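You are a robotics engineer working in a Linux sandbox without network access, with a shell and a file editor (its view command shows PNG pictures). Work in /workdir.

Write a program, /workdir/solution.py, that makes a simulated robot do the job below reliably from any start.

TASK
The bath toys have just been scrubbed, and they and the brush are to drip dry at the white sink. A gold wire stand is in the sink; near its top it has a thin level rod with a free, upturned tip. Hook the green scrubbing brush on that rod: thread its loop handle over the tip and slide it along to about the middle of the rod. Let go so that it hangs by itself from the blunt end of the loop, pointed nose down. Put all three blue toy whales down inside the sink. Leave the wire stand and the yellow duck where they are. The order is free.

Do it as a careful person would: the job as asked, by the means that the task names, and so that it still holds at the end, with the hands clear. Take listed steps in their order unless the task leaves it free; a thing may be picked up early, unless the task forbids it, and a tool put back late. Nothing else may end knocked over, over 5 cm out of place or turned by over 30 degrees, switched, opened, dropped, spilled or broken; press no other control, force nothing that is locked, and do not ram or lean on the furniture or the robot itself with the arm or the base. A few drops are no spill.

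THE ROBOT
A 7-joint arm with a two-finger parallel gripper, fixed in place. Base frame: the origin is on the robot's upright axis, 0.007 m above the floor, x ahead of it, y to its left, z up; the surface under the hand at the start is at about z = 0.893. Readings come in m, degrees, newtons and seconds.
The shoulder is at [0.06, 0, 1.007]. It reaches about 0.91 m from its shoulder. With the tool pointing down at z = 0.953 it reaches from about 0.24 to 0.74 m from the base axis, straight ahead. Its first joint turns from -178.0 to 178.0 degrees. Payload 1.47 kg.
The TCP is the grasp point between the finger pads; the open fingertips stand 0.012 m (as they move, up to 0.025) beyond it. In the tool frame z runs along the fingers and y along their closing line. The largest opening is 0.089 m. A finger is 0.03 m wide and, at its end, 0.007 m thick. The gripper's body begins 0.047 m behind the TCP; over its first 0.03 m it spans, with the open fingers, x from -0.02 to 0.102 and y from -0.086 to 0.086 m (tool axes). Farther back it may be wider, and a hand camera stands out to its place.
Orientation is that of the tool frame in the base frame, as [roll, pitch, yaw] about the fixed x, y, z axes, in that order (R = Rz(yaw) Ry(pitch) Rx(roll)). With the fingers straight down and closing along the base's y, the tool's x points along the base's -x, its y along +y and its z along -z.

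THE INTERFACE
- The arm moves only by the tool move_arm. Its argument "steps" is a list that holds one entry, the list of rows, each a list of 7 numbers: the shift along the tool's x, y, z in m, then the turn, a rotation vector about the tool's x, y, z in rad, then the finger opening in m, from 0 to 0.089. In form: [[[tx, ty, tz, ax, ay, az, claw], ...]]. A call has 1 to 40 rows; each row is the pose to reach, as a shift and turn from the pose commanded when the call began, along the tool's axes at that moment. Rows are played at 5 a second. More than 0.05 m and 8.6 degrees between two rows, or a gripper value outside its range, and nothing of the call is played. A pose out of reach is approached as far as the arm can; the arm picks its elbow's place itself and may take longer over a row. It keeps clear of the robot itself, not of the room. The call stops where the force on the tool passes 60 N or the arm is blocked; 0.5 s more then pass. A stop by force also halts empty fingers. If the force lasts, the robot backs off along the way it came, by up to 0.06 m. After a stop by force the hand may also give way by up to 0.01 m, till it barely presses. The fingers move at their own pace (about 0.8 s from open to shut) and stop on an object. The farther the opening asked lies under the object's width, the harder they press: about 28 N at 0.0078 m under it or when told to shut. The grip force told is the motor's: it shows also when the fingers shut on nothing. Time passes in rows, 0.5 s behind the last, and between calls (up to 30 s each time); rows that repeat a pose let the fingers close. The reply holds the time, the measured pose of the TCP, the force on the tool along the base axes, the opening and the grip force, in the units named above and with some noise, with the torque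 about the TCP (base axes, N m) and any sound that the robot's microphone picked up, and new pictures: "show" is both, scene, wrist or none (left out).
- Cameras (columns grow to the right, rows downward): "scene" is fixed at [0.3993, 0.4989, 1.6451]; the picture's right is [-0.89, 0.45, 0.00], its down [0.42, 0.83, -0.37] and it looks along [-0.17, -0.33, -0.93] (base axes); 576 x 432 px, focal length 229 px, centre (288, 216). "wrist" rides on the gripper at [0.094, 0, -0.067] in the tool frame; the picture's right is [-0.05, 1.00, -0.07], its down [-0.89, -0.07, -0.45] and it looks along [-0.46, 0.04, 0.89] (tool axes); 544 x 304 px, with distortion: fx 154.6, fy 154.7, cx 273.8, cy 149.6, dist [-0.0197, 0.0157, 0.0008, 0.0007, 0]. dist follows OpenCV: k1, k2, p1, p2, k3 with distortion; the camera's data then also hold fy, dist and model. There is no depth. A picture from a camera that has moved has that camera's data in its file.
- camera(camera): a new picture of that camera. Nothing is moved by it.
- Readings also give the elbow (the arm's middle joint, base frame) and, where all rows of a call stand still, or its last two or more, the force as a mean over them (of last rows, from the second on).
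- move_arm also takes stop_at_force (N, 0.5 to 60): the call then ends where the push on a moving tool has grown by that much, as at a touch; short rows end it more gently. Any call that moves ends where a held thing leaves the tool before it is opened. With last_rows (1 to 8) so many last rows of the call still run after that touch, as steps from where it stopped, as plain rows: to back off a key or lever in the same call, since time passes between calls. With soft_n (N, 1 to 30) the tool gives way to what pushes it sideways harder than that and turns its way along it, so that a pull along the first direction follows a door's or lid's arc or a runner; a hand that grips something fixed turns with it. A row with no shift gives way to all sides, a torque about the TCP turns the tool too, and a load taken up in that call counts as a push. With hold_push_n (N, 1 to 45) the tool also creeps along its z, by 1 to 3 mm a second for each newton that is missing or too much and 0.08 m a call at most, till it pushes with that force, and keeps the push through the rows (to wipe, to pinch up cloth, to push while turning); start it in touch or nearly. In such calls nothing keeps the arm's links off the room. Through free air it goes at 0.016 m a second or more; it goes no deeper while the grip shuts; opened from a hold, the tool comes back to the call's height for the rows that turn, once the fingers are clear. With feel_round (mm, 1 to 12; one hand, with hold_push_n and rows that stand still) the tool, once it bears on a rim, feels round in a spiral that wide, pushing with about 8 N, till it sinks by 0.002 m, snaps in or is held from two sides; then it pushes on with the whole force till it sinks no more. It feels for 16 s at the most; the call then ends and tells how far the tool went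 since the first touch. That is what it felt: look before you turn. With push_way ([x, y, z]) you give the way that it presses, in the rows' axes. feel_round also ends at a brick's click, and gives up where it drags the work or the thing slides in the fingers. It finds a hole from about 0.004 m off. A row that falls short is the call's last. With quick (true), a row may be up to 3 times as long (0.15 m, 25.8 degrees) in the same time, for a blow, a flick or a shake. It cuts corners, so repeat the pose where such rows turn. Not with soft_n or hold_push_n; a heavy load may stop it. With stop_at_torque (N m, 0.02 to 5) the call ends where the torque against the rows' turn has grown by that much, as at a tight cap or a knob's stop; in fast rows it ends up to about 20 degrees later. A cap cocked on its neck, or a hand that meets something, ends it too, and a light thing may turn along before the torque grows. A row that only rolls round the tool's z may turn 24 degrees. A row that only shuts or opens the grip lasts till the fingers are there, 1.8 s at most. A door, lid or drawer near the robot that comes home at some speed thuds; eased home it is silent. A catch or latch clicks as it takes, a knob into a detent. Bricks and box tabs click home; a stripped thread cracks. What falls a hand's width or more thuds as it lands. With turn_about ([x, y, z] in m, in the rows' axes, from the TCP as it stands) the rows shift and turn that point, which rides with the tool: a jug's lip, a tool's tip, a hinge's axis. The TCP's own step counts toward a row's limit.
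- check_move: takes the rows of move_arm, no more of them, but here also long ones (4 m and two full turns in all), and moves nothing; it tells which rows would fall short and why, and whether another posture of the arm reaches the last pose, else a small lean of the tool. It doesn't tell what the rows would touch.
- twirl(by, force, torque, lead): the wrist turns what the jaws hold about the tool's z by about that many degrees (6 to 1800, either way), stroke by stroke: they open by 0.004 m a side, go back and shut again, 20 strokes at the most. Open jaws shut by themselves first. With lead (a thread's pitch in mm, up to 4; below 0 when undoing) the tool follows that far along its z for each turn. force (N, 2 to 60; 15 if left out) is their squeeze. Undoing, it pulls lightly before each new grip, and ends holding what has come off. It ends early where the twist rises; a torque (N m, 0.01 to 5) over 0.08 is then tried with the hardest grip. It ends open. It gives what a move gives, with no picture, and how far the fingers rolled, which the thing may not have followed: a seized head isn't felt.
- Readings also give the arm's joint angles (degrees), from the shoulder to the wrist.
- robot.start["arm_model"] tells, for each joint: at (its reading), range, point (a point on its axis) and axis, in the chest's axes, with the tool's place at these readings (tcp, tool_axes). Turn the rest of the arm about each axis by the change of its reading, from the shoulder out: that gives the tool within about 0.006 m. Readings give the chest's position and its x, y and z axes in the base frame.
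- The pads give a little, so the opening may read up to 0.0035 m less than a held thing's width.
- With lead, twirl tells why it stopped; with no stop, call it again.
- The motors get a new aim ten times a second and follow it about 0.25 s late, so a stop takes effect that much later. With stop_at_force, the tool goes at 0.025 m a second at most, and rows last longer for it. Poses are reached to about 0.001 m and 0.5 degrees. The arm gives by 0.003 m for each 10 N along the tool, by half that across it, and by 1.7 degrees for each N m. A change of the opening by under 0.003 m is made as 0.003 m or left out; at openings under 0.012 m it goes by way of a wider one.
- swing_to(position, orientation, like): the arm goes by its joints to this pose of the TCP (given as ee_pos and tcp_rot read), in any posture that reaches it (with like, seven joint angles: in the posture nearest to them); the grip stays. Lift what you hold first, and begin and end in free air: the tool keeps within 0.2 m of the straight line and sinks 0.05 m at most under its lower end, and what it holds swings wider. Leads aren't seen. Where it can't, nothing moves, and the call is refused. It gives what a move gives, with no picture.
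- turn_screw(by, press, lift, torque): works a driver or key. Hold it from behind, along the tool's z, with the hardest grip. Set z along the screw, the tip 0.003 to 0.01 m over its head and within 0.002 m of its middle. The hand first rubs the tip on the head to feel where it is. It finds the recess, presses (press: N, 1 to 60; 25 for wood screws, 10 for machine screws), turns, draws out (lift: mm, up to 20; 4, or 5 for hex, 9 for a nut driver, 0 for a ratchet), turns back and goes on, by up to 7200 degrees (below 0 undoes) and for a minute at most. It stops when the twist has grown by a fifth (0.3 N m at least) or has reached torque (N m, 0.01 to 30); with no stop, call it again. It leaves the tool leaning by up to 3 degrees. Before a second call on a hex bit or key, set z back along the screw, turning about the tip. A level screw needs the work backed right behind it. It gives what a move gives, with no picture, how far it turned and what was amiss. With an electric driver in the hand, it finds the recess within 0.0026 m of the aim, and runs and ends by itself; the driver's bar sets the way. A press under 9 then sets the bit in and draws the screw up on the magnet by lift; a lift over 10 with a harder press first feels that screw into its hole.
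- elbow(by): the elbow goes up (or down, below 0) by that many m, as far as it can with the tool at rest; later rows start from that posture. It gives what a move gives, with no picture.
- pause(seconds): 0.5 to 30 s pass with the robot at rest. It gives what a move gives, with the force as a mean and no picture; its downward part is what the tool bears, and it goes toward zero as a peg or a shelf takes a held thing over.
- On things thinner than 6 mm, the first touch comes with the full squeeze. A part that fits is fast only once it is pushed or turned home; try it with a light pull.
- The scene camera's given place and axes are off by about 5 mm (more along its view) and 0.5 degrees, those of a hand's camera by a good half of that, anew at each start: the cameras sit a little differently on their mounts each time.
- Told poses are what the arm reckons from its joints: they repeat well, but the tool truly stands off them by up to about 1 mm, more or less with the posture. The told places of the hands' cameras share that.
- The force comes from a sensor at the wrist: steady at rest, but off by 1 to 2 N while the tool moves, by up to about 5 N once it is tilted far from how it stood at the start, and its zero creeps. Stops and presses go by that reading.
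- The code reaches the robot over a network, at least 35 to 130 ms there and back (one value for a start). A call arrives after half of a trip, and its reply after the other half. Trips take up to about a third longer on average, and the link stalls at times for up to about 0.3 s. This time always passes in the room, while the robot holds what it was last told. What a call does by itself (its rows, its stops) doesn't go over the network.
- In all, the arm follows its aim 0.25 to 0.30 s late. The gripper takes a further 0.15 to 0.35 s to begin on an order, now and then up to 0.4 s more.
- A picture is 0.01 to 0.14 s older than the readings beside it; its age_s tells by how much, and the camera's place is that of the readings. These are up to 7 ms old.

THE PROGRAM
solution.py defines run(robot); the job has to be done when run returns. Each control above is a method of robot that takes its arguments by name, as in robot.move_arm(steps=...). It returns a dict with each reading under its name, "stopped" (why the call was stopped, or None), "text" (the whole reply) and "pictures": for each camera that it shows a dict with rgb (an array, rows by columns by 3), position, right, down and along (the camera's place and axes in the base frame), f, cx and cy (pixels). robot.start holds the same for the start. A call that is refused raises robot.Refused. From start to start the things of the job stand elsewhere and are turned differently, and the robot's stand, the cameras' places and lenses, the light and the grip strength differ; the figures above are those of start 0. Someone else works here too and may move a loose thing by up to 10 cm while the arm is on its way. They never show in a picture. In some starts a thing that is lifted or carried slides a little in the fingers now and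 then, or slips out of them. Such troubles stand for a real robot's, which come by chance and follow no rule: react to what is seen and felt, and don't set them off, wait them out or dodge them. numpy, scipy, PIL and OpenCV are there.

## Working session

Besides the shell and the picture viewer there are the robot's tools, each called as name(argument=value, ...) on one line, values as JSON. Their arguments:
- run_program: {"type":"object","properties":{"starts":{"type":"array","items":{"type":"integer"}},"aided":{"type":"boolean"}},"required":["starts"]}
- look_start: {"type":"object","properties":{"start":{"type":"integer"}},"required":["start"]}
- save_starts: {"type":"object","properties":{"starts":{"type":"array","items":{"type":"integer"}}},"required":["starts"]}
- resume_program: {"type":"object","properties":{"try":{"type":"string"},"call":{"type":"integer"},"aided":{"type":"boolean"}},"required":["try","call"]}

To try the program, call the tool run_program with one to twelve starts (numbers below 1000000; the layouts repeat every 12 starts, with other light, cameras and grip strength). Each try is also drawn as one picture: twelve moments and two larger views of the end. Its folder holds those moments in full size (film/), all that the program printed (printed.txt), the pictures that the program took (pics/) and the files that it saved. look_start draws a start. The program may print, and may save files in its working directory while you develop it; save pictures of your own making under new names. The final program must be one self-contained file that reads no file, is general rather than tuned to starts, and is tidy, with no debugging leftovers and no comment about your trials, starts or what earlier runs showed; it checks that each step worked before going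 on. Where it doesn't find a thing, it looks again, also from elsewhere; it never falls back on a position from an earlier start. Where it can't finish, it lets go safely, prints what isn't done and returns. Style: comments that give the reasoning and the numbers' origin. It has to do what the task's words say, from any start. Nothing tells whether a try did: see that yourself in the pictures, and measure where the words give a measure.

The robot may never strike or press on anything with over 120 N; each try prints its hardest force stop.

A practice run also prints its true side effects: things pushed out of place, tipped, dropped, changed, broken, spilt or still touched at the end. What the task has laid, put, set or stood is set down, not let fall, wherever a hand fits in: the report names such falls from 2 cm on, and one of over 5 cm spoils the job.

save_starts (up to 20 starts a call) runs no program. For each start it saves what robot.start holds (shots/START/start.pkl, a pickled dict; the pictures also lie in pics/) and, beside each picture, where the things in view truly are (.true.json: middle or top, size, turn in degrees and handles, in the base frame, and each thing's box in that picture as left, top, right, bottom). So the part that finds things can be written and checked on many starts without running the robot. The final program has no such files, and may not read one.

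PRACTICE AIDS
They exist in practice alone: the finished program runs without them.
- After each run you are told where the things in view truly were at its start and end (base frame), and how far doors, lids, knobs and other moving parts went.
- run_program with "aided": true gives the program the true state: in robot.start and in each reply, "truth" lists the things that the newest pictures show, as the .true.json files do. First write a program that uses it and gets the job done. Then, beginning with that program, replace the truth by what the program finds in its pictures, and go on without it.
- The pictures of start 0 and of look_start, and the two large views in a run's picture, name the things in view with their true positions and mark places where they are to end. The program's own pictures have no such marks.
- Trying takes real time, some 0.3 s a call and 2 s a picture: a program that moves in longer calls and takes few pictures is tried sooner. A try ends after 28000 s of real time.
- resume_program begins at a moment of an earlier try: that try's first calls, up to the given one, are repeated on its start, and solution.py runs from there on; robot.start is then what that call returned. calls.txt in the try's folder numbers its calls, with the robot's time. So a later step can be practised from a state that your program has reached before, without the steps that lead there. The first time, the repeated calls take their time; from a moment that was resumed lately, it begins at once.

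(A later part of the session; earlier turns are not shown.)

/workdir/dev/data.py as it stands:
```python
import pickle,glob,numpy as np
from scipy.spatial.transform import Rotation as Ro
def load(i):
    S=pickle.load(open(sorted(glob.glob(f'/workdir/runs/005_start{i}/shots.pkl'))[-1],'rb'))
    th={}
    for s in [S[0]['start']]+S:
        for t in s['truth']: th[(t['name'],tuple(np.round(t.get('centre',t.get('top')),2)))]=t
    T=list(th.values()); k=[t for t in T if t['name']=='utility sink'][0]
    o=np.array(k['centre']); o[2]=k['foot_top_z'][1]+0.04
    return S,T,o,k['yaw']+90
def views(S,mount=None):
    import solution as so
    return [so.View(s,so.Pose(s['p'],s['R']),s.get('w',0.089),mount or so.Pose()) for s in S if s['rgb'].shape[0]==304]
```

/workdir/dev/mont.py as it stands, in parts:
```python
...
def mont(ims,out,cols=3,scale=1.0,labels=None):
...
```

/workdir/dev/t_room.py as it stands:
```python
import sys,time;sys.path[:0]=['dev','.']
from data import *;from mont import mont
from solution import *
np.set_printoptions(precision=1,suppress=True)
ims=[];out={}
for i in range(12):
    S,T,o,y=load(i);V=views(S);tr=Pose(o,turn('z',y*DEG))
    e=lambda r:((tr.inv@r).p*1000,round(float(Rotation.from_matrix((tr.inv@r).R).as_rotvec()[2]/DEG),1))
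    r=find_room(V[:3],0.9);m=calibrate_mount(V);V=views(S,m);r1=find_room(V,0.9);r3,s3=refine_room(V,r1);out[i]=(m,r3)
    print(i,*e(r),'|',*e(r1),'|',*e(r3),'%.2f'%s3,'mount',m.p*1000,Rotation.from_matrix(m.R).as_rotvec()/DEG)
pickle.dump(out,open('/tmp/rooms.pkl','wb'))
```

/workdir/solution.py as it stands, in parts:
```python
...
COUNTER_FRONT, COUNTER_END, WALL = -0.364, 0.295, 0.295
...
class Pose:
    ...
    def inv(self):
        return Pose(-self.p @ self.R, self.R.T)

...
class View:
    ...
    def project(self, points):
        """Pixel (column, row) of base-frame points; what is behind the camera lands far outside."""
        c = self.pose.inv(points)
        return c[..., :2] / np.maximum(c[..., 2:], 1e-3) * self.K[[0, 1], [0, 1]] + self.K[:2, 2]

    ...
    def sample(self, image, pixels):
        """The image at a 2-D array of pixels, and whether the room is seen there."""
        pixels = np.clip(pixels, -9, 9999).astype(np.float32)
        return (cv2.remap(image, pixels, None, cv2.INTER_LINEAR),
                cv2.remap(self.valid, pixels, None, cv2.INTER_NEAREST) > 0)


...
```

View /workdir/v/m.png

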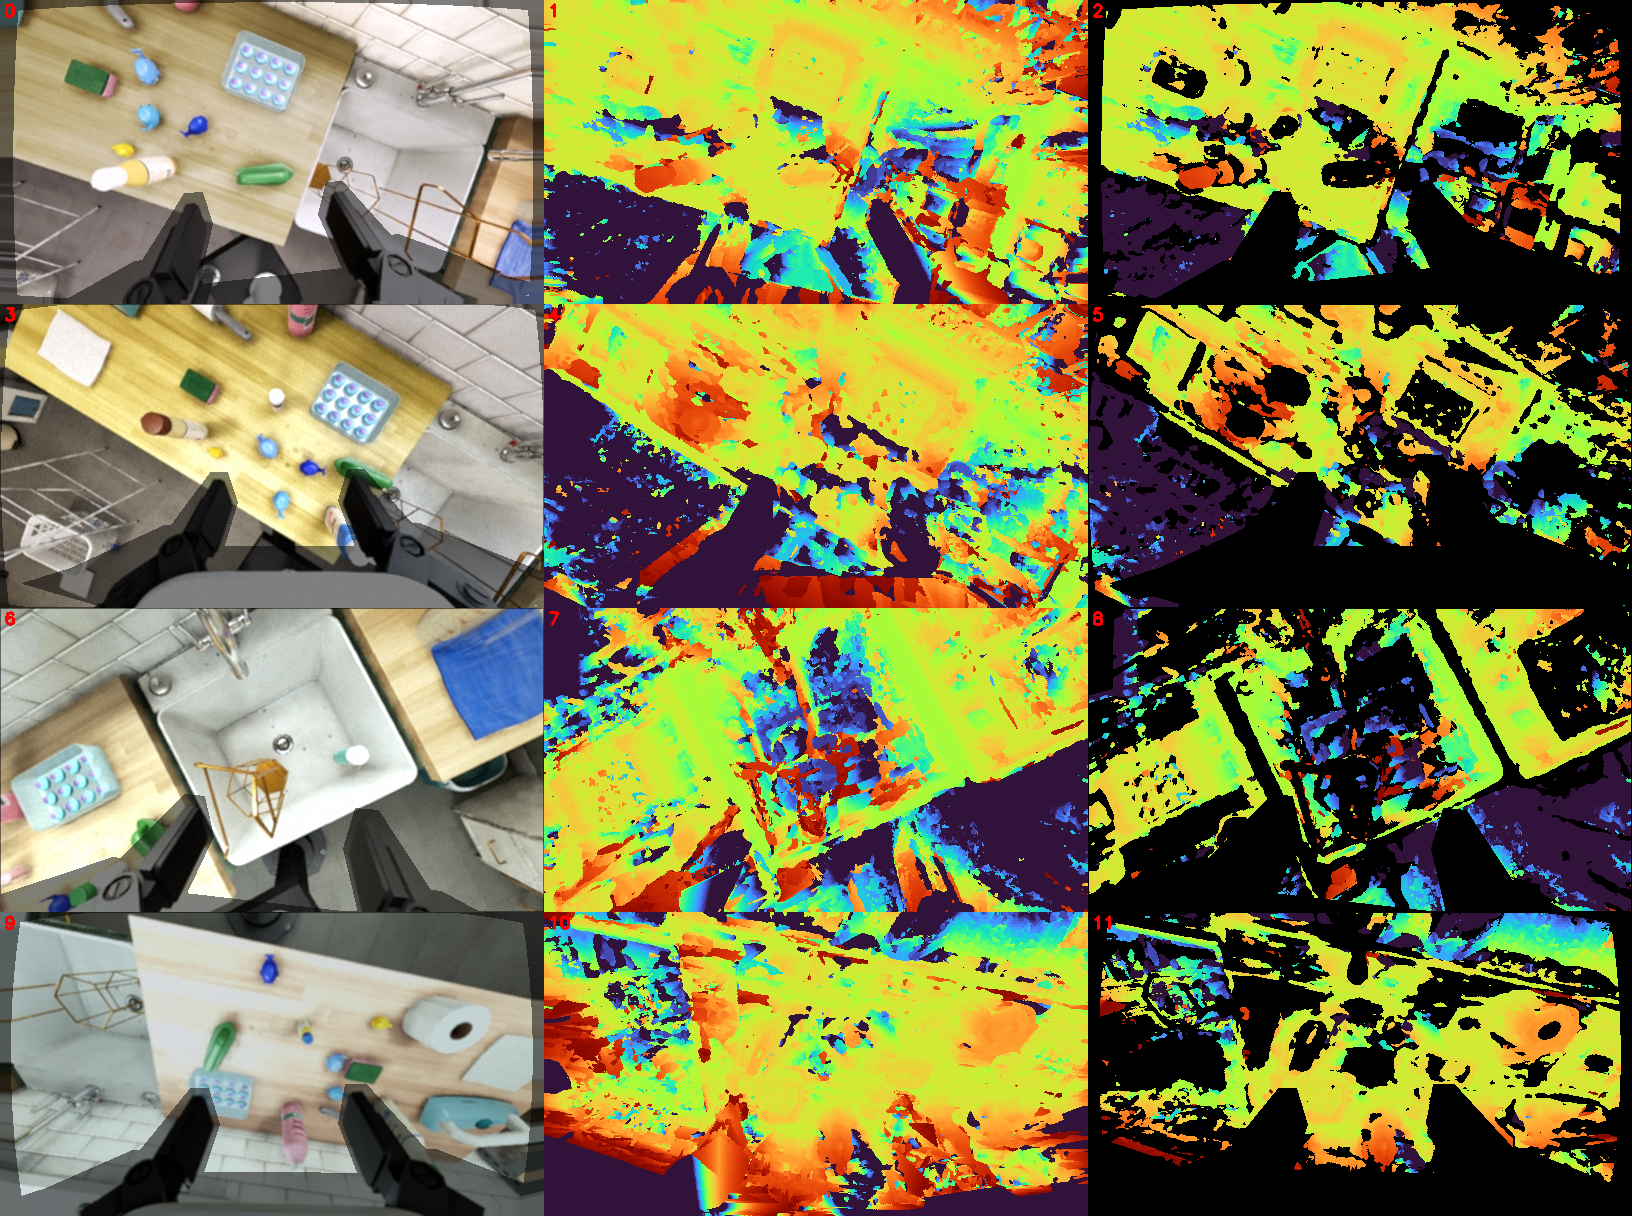

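```bash
cd /workdir
cat > dev/t_hull.py <<'E'
import sys,time;sys.path[:0]=['dev','.']
from data import *;from mont import mont
from solution import *
M=pickle.load(open('/tmp/rooms.pkl','rb'))
CELL=0.004
xs=np.arange(COUNTER_FRONT+0.008,WALL-0.015,CELL);ys=np.arange(COUNTER_END+0.008,1.5,CELL)
def odd(rgb,seen):
    c=np.log(rgb.astype(np.float32)+20)
    bg=np.median(c[seen],axis=0);w=seen&(np.abs((c-bg)-(c-bg).mean(2,keepdims=True)).max(2)<0.08)
    for sig in (0,20,12,9,9):
        if sig:
            wf=w.astype(np.float32);k=(2*sig+1,)*2;B=lambda a:cv2.blur(cv2.blur(a,k),k)
            bg=(B(c*wf[...,None])+0.01*bg)/(B(wf)[...,None]+0.01)
        r=c-bg;C=np.cov(r[w].T)+np.eye(3)*0.006**2
        d=np.sqrt(((r@np.linalg.inv(C).astype(np.float32))*r).sum(2))
        w=seen&(cv2.blur(np.minimum(d,8),(3,3))<3)
    return d
def hull(V,room):
    g=np.stack(np.meshgrid(xs,ys,[0],indexing='ij'),-1)[:,:,0]
    O=[]
    for v in V:
        rgb,seen=v.sample(cv2.GaussianBlur(v.rgb,(0,0),0.7),v.project(room(g)));c=room.inv(v.pose.p)
        seen&=np.linalg.norm(g-c,axis=2)<c[2]*2.5
        if seen.sum()<2000: continue
        d=odd(rgb,seen);f=np.clip((d-3)/2,0,1).astype(np.float32);f=cv2.morphologyEx(f,cv2.MORPH_CLOSE,np.ones((3,3)))
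        O.append((c,f*seen,seen.astype(np.float32),rgb))
    zs=np.arange(0.005,0.28,0.005);E=[]
    for z in zs:
        F=N=0
        for c,f,s,_ in O:
            k=c[2]/(c[2]-z);A=np.array([[k,0,(1-k)*(c[1]-ys[0])/CELL],[0,k,(1-k)*(c[0]-xs[0])/CELL]])
            W=lambda a:cv2.warpAffine(a,A,a.shape[::-1],flags=cv2.INTER_LINEAR|cv2.WARP_INVERSE_MAP)
            F=F+W(f);N=N+W(s)
        E.append((F-0.75*N+0.02)/(N+1))
    S=np.cumsum(E,0);return np.where(S.max(0)>0.1,zs[S.argmax(0)],0),O
if __name__=='__main__':
  ims=[]
  for i in map(int,sys.argv[1:]):
    S,T,o,y=load(i);m,room=M[i];V=views(S,m);t=time.time();H,O=hull(V,room);print(i,len(O),time.time()-t)
    for t in T:
        if 'foot_top_z' in t and t['foot_top_z'][1]-o[2]>0.06:
            c=room.inv(t['centre']);a,b=int((c[0]-xs[0])/CELL),int((c[1]-ys[0])/CELL)
            if b>0 and a<len(xs):print('  ',t['name'],c.round(2),round(t['foot_top_z'][1]-o[2],3),H[max(a-3,0):a+4,max(b-3,0):b+4].max().round(3))
    d=cv2.applyColorMap(np.clip(H/0.28*255,0,255).astype(np.uint8),cv2.COLORMAP_TURBO)
    k=-5;ims+=[x[::-1,230::-1] for x in (O[k][3][:,:,::-1],cv2.cvtColor((O[k][1]*200+O[k][2]*55).astype(np.uint8),cv2.COLOR_GRAY2BGR),d)]
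  mont(ims,'v/m.png',6,1.2)
E
python3 dev/t_hull.py 0 1 2 3 4 5 6 7 8 9 10 11
```

```text
0 14 0.6035733222961426
   scrubbing brush [-0.24  0.43  0.04] 0.084 0.135
   lid [0.22 0.8  0.22] 0.222 0.275
1 15 0.54939866065979
   scrubbing brush [-0.07  0.41  0.05] 0.084 0.11
   travel wash bottle [-0.3   0.49  0.09] 0.164 0.2
   proofer cap [0.03 0.72 0.17] 0.19 0.275
   lid [0.11 0.79 0.22] 0.222 0.275
   proofer can [0.03 0.72 0.09] 0.177 0.275
   fabric rinse bottle [0.11 0.79 0.11] 0.218 0.275
2 15 0.5605776309967041
   scrubbing brush [-0.13  0.49  0.04] 0.084 0.0
   lid [0.12 0.77 0.21] 0.222 0.0
   fabric rinse bottle [0.12 0.77 0.11] 0.218 0.0
3 14 0.5207118988037109
   scrubbing brush [-0.16  0.36  0.04] 0.084 0.14
   sun lotion bottle [-0.28  0.7   0.09] 0.173 0.215
   lid [0.21 0.82 0.21] 0.222 0.275
4 13 0.4879627227783203
   scrubbing brush [-0.18  0.63  0.04] 0.084 0.115
   sun lotion bottle [-0.1   0.36  0.09] 0.173 0.275
   lid [0.22 0.75 0.21] 0.222 0.275
5 14 0.5253903865814209
   scrubbing brush [-0.15  0.37  0.04] 0.084 0.135
   saline bottle [-0.16  0.52  0.05] 0.103 0.14
   perfume cap [-0.04  0.79  0.08] 0.095 0.115
   lid [0.12 0.72 0.21] 0.222 0.275
   perfume bottle [-0.04  0.79  0.04] 0.084 0.115
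   fabric rinse bottle [0.12 0.72 0.11] 0.218 0.275
6 14 0.5184407234191895
   scrubbing brush [-0.26  0.38  0.04] 0.084 0.13
   lid [0.21 0.8  0.22] 0.222 0.275
7 14 0.4865264892578125
   scrubbing brush [-0.17  0.43  0.04] 0.084 0.125
   conditioner bottle [-0.24  0.69  0.09] 0.193 0.24
   lid [0.22 0.81 0.21] 0.222 0.275
8 15 0.5288770198822021
   scrubbing brush [-0.07  0.37  0.04] 0.084 0.115
   lid [0.15 0.81 0.21] 0.221 0.275
   fabric rinse bottle [0.15 0.81 0.11] 0.218 0.275
   serum bottle [0.13 0.7  0.04] 0.093 0.275
9 15 0.5301799774169922
   scrubbing brush [-0.23  0.56  0.04] 0.084 0.12
   lid [0.17 0.83 0.21] 0.222 0.275
   hand soap bottle [0.05 0.78 0.06] 0.132 0.275
   fabric rinse bottle [0.17 0.83 0.11] 0.218 0.275
10 13 0.45983290672302246
   scrubbing brush [-0.09  0.52  0.04] 0.083 0.0
   sun lotion bottle [-0.19  0.74  0.05] 0.092 0.0
   lid [0.13 0.78 0.22] 0.221 0.0
   toilet roll [-0.27  1.05  0.05] 0.099 0.0
   fabric rinse bottle [0.13 0.78 0.11] 0.217 0.0
11 14 0.4905204772949219
   scrubbing brush [-0.06  0.41  0.04] 0.084 0.12
   shower gel bottle [-0.22  0.4   0.09] 0.183 0.19
   self tan bottle [-0.21  0.89  0.09] 0.173 0.2
   serum bottle [-0.02  0.72  0.05] 0.093 0.115
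   lid [0.22 0.79 0.21] 0.222 0.275
numpy/lib/_function_base_impl.py:571: RuntimeWarning: Mean of empty slice.
  avg = a.mean(axis, **keepdims_kw)
numpy/_core/_methods.py:136: RuntimeWarning: invalid value encountered in divide
  ret = um.true_divide(
/workdir/dev/t_hull.py:14: RuntimeWarning: Degrees of freedom <= 0 for slice
  r=c-bg;C=np.cov(r[w].T)+np.eye(3)*0.006**2
numpy/lib/_function_base_impl.py:2914: RuntimeWarning: divide by zero encountered in divide
  c *= np.true_divide(1, fact)
numpy/lib/_function_base_impl.py:2914: RuntimeWarning: invalid value encountered in multiply
  c *= np.true_divide(1, fact)
```

View /workdir/v/m.png

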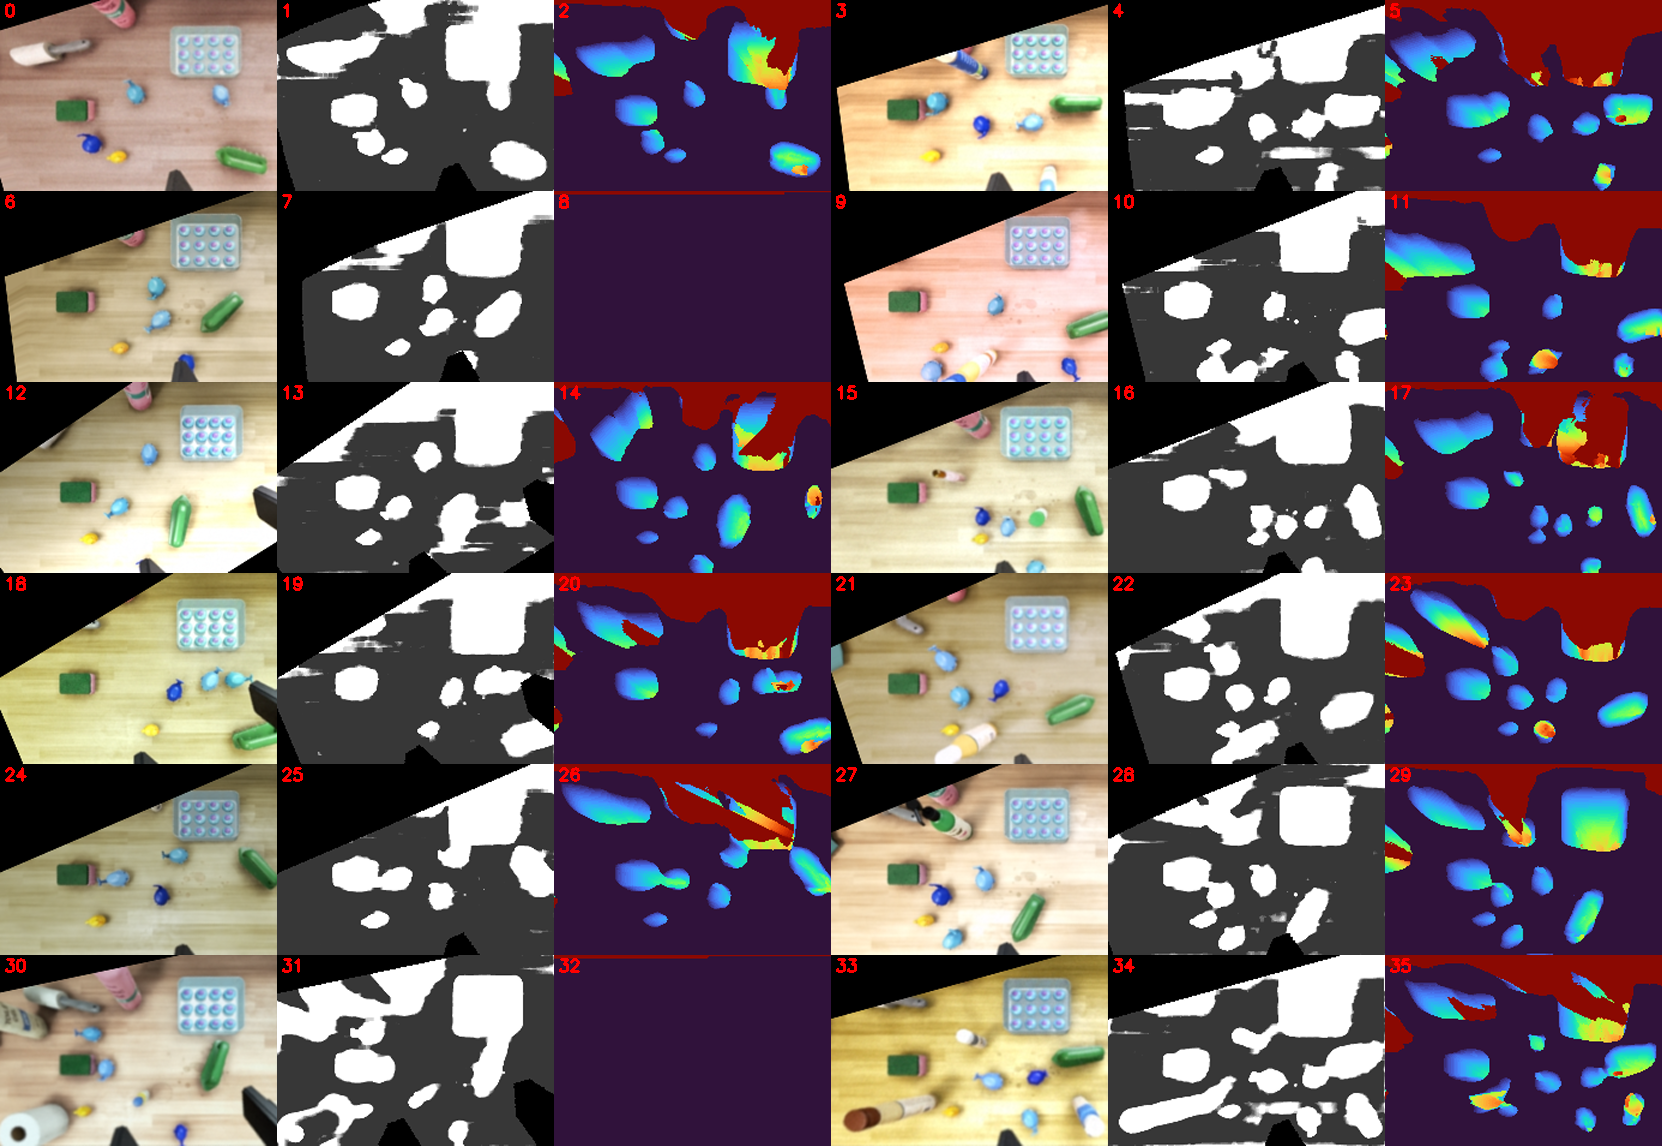

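```bash
cd /workdir; ls; ls dev dev/parts runs; cat dev/build.sh; for f in dev/parts/*.py; do echo "#### $f"; cat $f; done
```

```text
dev
pics
runs
shots
solution.py
start0
tab.py
v
dev:
base.py
build.sh
cam.py
data.py
kin.py
mont.py
parts
t_hull.py
t_room.py
t_stereo.py

dev/parts:
00_head.py
05_sizes.py
10_geometry.py
20_pictures.py
30_room.py

runs:
003_start6
004_start19
005_start0
005_start1
005_start10
005_start11
005_start2
005_start3
005_start4
005_start5
005_start6
005_start7
005_start8
005_start9
006_start6
007_start6
cd /workdir; python3 - <<'P'
import glob
open('solution.py','w').write('\n\n\n'.join(open(f).read().strip('\n') for f in sorted(glob.glob('dev/parts/*.py')))+'\n')
P
#### dev/parts/00_head.py
"""Hang the scrubbing brush on the wire stand and set the three whales in the sink.

Lengths are in metres and angles in radians unless a name says otherwise.
"""
import cv2
import numpy as np
from scipy import ndimage
from scipy.optimize import least_squares
from scipy.spatial import cKDTree
from scipy.spatial.transform import Rotation

UP = np.array([0.0, 0.0, 1.0])
DEG = np.pi / 180
#### dev/parts/05_sizes.py
# ---------------------------------------------------------------- shapes
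# All sizes were measured by triangulation in wrist pictures. They give shapes only:
# where each thing stands is found anew.

# Room frame: the origin is over the middle of the sink unit, level with the counter;
# x points to the wall and y along the counter that the things lie on.
COUNTER_FRONT, COUNTER_END, WALL = -0.364, 0.295, 0.295
RIM, SINK_FLOOR = -0.04, -0.35
ROOM_EDGES = [
    [(COUNTER_FRONT, 0.31, 0), (COUNTER_FRONT, 0.65, 0)],
    [(COUNTER_FRONT, 0.65, 0), (COUNTER_FRONT, 1.10, 0)],
    [(-0.35, COUNTER_END, 0), (-0.10, COUNTER_END, 0)],
    [(-0.10, COUNTER_END, 0), (0.25, COUNTER_END, 0)],
    [(-0.307, -0.24, RIM), (-0.307, 0.22, RIM)],  # the rim's front
    [(-0.27, -0.28, RIM), (0.15, -0.28, RIM)],  # the rim's far side
    [(-0.322, -0.60, 0), (-0.322, -0.31, 0)],  # the front of the counter beyond the sink
]
#### dev/parts/10_geometry.py
# ---------------------------------------------------------------- geometry

def turn(axis, angle):
    """Rotation matrix (or matrices) about a coordinate axis."""
    return Rotation.from_rotvec(np.multiply.outer(angle, np.eye(3)["xyz".index(axis)])).as_matrix()


def unit(v):
    return v / np.linalg.norm(v, axis=-1, keepdims=True)


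def along_line(corners, step):
    """Points about `step` apart on the line through the corners (of any dimension)."""
    corners = np.asarray(corners, float)
    way = np.r_[0, np.cumsum(np.linalg.norm(np.diff(corners[:, :3], axis=0), axis=1))]
    at = np.linspace(0, way[-1], int(np.ceil(way[-1] / step)) + 1)
    return np.column_stack([np.interp(at, way, column) for column in corners.T])


class Pose:
    """A frame: origin p and axes R (columns) in its parent frame."""

    def __init__(self, p=(0, 0, 0), R=np.eye(3)):
        self.p, self.R = np.array(p, float), np.array(R, float)

    def __call__(self, points):
        return np.asarray(points, float) @ self.R.T + self.p

    def __matmul__(self, other):
        return Pose(self(other.p), self.R @ other.R)

    @property
    def inv(self):
        return Pose(-self.p @ self.R, self.R.T)

    def nudged(self, shift, rotvec):
        """This frame shifted and turned about its own origin, along the parent's axes."""
        return Pose(self.p + shift, Rotation.from_rotvec(rotvec).as_matrix() @ self.R)
#### dev/parts/20_pictures.py
# ---------------------------------------------------------------- pictures

def fingertip(opening):
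    """How far the fingertips stand beyond the TCP: 12 mm when open, 25 mm when shut."""
    return np.interp(opening, [0.03, 0.05, 0.07, 0.089], [0.025, 0.023, 0.019, 0.012])


class View:
    """A wrist picture freed of lens distortion, with the hand's own parts masked out."""

    def __init__(self, picture, tool, opening, mount):
        f = picture["f"]
        self.K = np.array([[f, 0, picture["cx"]], [0, picture.get("fy", f), picture["cy"]], [0, 0, 1]])
        self.size = picture["rgb"].shape[1::-1]
        maps = cv2.initUndistortRectifyMap(self.K, np.array(picture.get("dist", np.zeros(5)), float),
                                           None, self.K, self.size, cv2.CV_32FC1)
        rgb = np.ascontiguousarray(picture["rgb"], np.uint8)
        self.rgb = cv2.remap(rgb, *maps, cv2.INTER_CUBIC, borderMode=cv2.BORDER_REPLICATE)
        self.told = Pose(picture["position"],
                         np.column_stack([picture[k] for k in ("right", "down", "along")]))
        self.pose = self.told @ mount
        self.tool = tool
        self.valid = cv2.remap(np.ones(rgb.shape[:2], np.uint8), *maps, cv2.INTER_NEAREST)
        self.valid[[0, -1]] = self.valid[:, [0, -1]] = 0
        self._mask_hand(opening)

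    def _mask_hand(self, opening):
        # Each part is the hull of rectangles (half depth, y from, y to, z), 2 mm oversize.
        y, z = opening / 2 - 0.002, fingertip(opening) + 0.002
        pad = [(0.017, y, y + 0.012, z), (0.017, y, y + 0.018, z - 0.055)]
        link = [(0.017, y, y + 0.02, z - 0.04), (0.019, y / 2, y + 0.046, -0.045)]
        body = [(0.04, 0, 0.045, -0.046), (0.04, 0, 0.07, -0.055)]
        for part in (pad, link, body):
            for side in (-1, 1):
                corners = [(sign * x, side * edge, depth) for x, near, far, depth in part
                           for sign in (-1, 1) for edge in (near, far)]
                outline = cv2.convexHull(self.project(self.tool(corners)).astype(np.int32))
                cv2.fillConvexPoly(self.valid, outline, 0)

    def project(self, points):
        """Pixel (column, row) of base-frame points; what is behind the camera lands far outside."""
        c = self.pose.inv(points)
        return c[..., :2] / np.maximum(c[..., 2:], 1e-3) * self.K[[0, 1], [0, 1]] + self.K[:2, 2]

    def rays(self, pixels):
        """Unit directions, in the base frame, through these pixels."""
        flat = (np.asarray(pixels, float) - self.K[:2, 2]) / self.K[[0, 1], [0, 1]]
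        return unit(np.concatenate([flat, np.ones_like(flat[..., :1])], axis=-1)) @ self.pose.R.T

    def sample(self, image, pixels):
        """The image at a 2-D array of pixels, and whether the room is seen there."""
        pixels = np.clip(pixels, -9, 9999).astype(np.float32)
        return (cv2.remap(image, pixels, None, cv2.INTER_LINEAR),
                cv2.remap(self.valid, pixels, None, cv2.INTER_NEAREST) > 0)


def calibrate_mount(views):
    """The camera's offset from its told place, from features that two pictures share.

    The two rays to one feature have to meet; the offset that makes them do so is kept
    near zero by the told tolerance (3 mm, 0.3 degrees).
    """
    sift, matcher = cv2.SIFT_create(contrastThreshold=0.02), cv2.BFMatcher()
    found = [sift.detectAndCompute(cv2.cvtColor(v.rgb, cv2.COLOR_RGB2GRAY),
                                   cv2.erode(v.valid, np.ones((9, 9)))) for v in views]
    pairs = []
    for i, (points_a, words_a) in enumerate(found):
        for j, (points_b, words_b) in enumerate(found[:i]):
            a, b = views[i], views[j]
            if min(len(points_a), len(points_b)) < 2 or not 0.05 < np.linalg.norm(a.pose.p - b.pose.p) < 0.4:
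                continue
            good = [m for m, n in matcher.knnMatch(words_a, words_b, k=2) if m.distance < 0.7 * n.distance]
            if good:
                pairs.append((a.told, a.rays([points_a[m.queryIdx].pt for m in good]) @ a.pose.R,
                              b.told, b.rays([points_b[m.trainIdx].pt for m in good]) @ b.pose.R))

    def mount(x):
        return Pose().nudged(0.003 * x[:3], 0.3 * DEG * x[3:])

    def misses(x):
        out = [x]
        for a, rays_a, b, rays_b in pairs:
            a, b = a @ mount(x), b @ mount(x)
            rays_a, rays_b, base = rays_a @ a.R.T, rays_b @ b.R.T, unit(b.p - a.p)
            miss = np.sum(unit(np.cross(base, rays_a)) * rays_b, axis=1) / 0.003  # half a pixel
            out.append(0.5 * miss / np.sqrt(1 + miss ** 2 / 9))  # a wrong match counts little
        return np.concatenate(out)

    return mount(least_squares(misses, np.zeros(6), max_nfev=30).x)
#### dev/parts/30_room.py
# ---------------------------------------------------------------- the room

def find_room(views, height):
    """The room frame, from the straight edges of the counters and of the sink's rim."""
    cell = 0.01
    ticks = np.arange(-1.5, 1.5, cell)
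    grid = np.stack(np.meshgrid(ticks, ticks, [height], indexing="ij"), axis=-1)[:, :, 0]
    samples = [v.sample(cv2.GaussianBlur(v.rgb, (0, 0), 1), v.project(grid)) for v in views]
    count = sum(seen.astype(np.float32) for _, seen in samples)
    plan = sum(np.log(rgb + np.float32(20)) * seen[..., None] for rgb, seen in samples)
    plan /= np.where(count > 0, count, np.nan)[..., None]

    # Try every heading and place on this plan view. An edge scores by its mean colour step,
    # in which grain and tiles cancel out.
    best, middle = (-1, None), len(ticks) // 2
    for heading in np.arange(-70, 70.1, 1.0):
        spin = cv2.getRotationMatrix2D((middle, middle), -heading, 1)
        turned = cv2.warpAffine(plan, spin, plan.shape[:2], borderValue=(np.nan,) * 3)
        steps = [np.nan_to_num(np.gradient(turned, axis=k)) for k in (0, 1)]
        score = 0
        for a, b in np.array(ROOM_EDGES)[:, :, :2] / cell:
            span = np.maximum(np.abs(b - a), 2).astype(int)
            step = np.linalg.norm(cv2.blur(steps[np.argmin(span)], tuple(span[::-1])), axis=2)
            score = score + np.roll(np.sqrt(step), -np.round((a + b) / 2).astype(int), (0, 1))
        score = score * np.outer((ticks > 0.45) & (ticks < 1.0), np.abs(ticks) < 0.9)  # within reach
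        i, j = np.unravel_index(np.argmax(score), score.shape)
        if score[i, j] > best[0]:
            best = score[i, j], Pose(R=turn("z", heading * DEG)) @ Pose((ticks[i], ticks[j], height))
    return best[1]


def fit_lines(views, images, pose, lines, response, reaches):
    """Shift an upright frame and turn it about z until its lines lie on the pictures' lines.

    `response` rates colour profiles taken across a line; each round searches that many pixels
    of `reaches` to either side. Returns the frame and the share of the lines found in place.
    """
    dots = [along_line(line, 0.012)[1:-1] for line in lines]
    ahead = np.concatenate([d + 0.001 * unit(np.subtract(b, a)) for d, (a, b) in zip(dots, lines)])
    dots = np.concatenate(dots)
    share = 0.0
    for reach in reaches:
        offsets = np.arange(-reach - 5, reach + 5.1, 0.5)
        found = []
        for view, image in zip(views, images):
            pixels = view.project(pose(dots))
            across = unit(view.project(pose(ahead)) - pixels + 1e-9)[:, ::-1] * [1, -1]
            profile, seen = view.sample(image, pixels[:, None] + offsets[:, None] * across[:, None])
            rating = response(profile.astype(np.float32))
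            rating = rating * (np.abs(offsets) <= reach) * (1 - 0.4 * (offsets / reach) ** 2)
            keep = seen.all(axis=1) & (rating.max(axis=1) > 0)
            hits = pixels + offsets[rating.argmax(axis=1), None] * across
            found.append((view, dots[keep], hits[keep], across[keep]))

        def misses(x):
            moved = pose.nudged(0.01 * x[:3], 0.05 * x[3] * UP)
            return np.concatenate([np.sum((view.project(moved(d)) - hits) * across, axis=1)
                                   for view, d, hits, across in found] + [0.5 * x])

        fit = least_squares(misses, np.zeros(4), loss="cauchy", f_scale=max(0.7, reach / 4))
        pose = pose.nudged(0.01 * fit.x[:3], 0.05 * fit.x[3] * UP)
        share = np.sum(np.abs(fit.fun[:-4]) < 1) / max(len(fit.fun) - 4, 30)
    return pose, share


def edge_response(profile):
    return np.linalg.norm(ndimage.gaussian_filter1d(np.log(profile + 20), 1.5, axis=1, order=1), axis=2)


def refine_room(views, room):
    return fit_lines(views, [v.rgb for v in views], room, ROOM_EDGES, edge_response, (8, 5, 3, 3))
```

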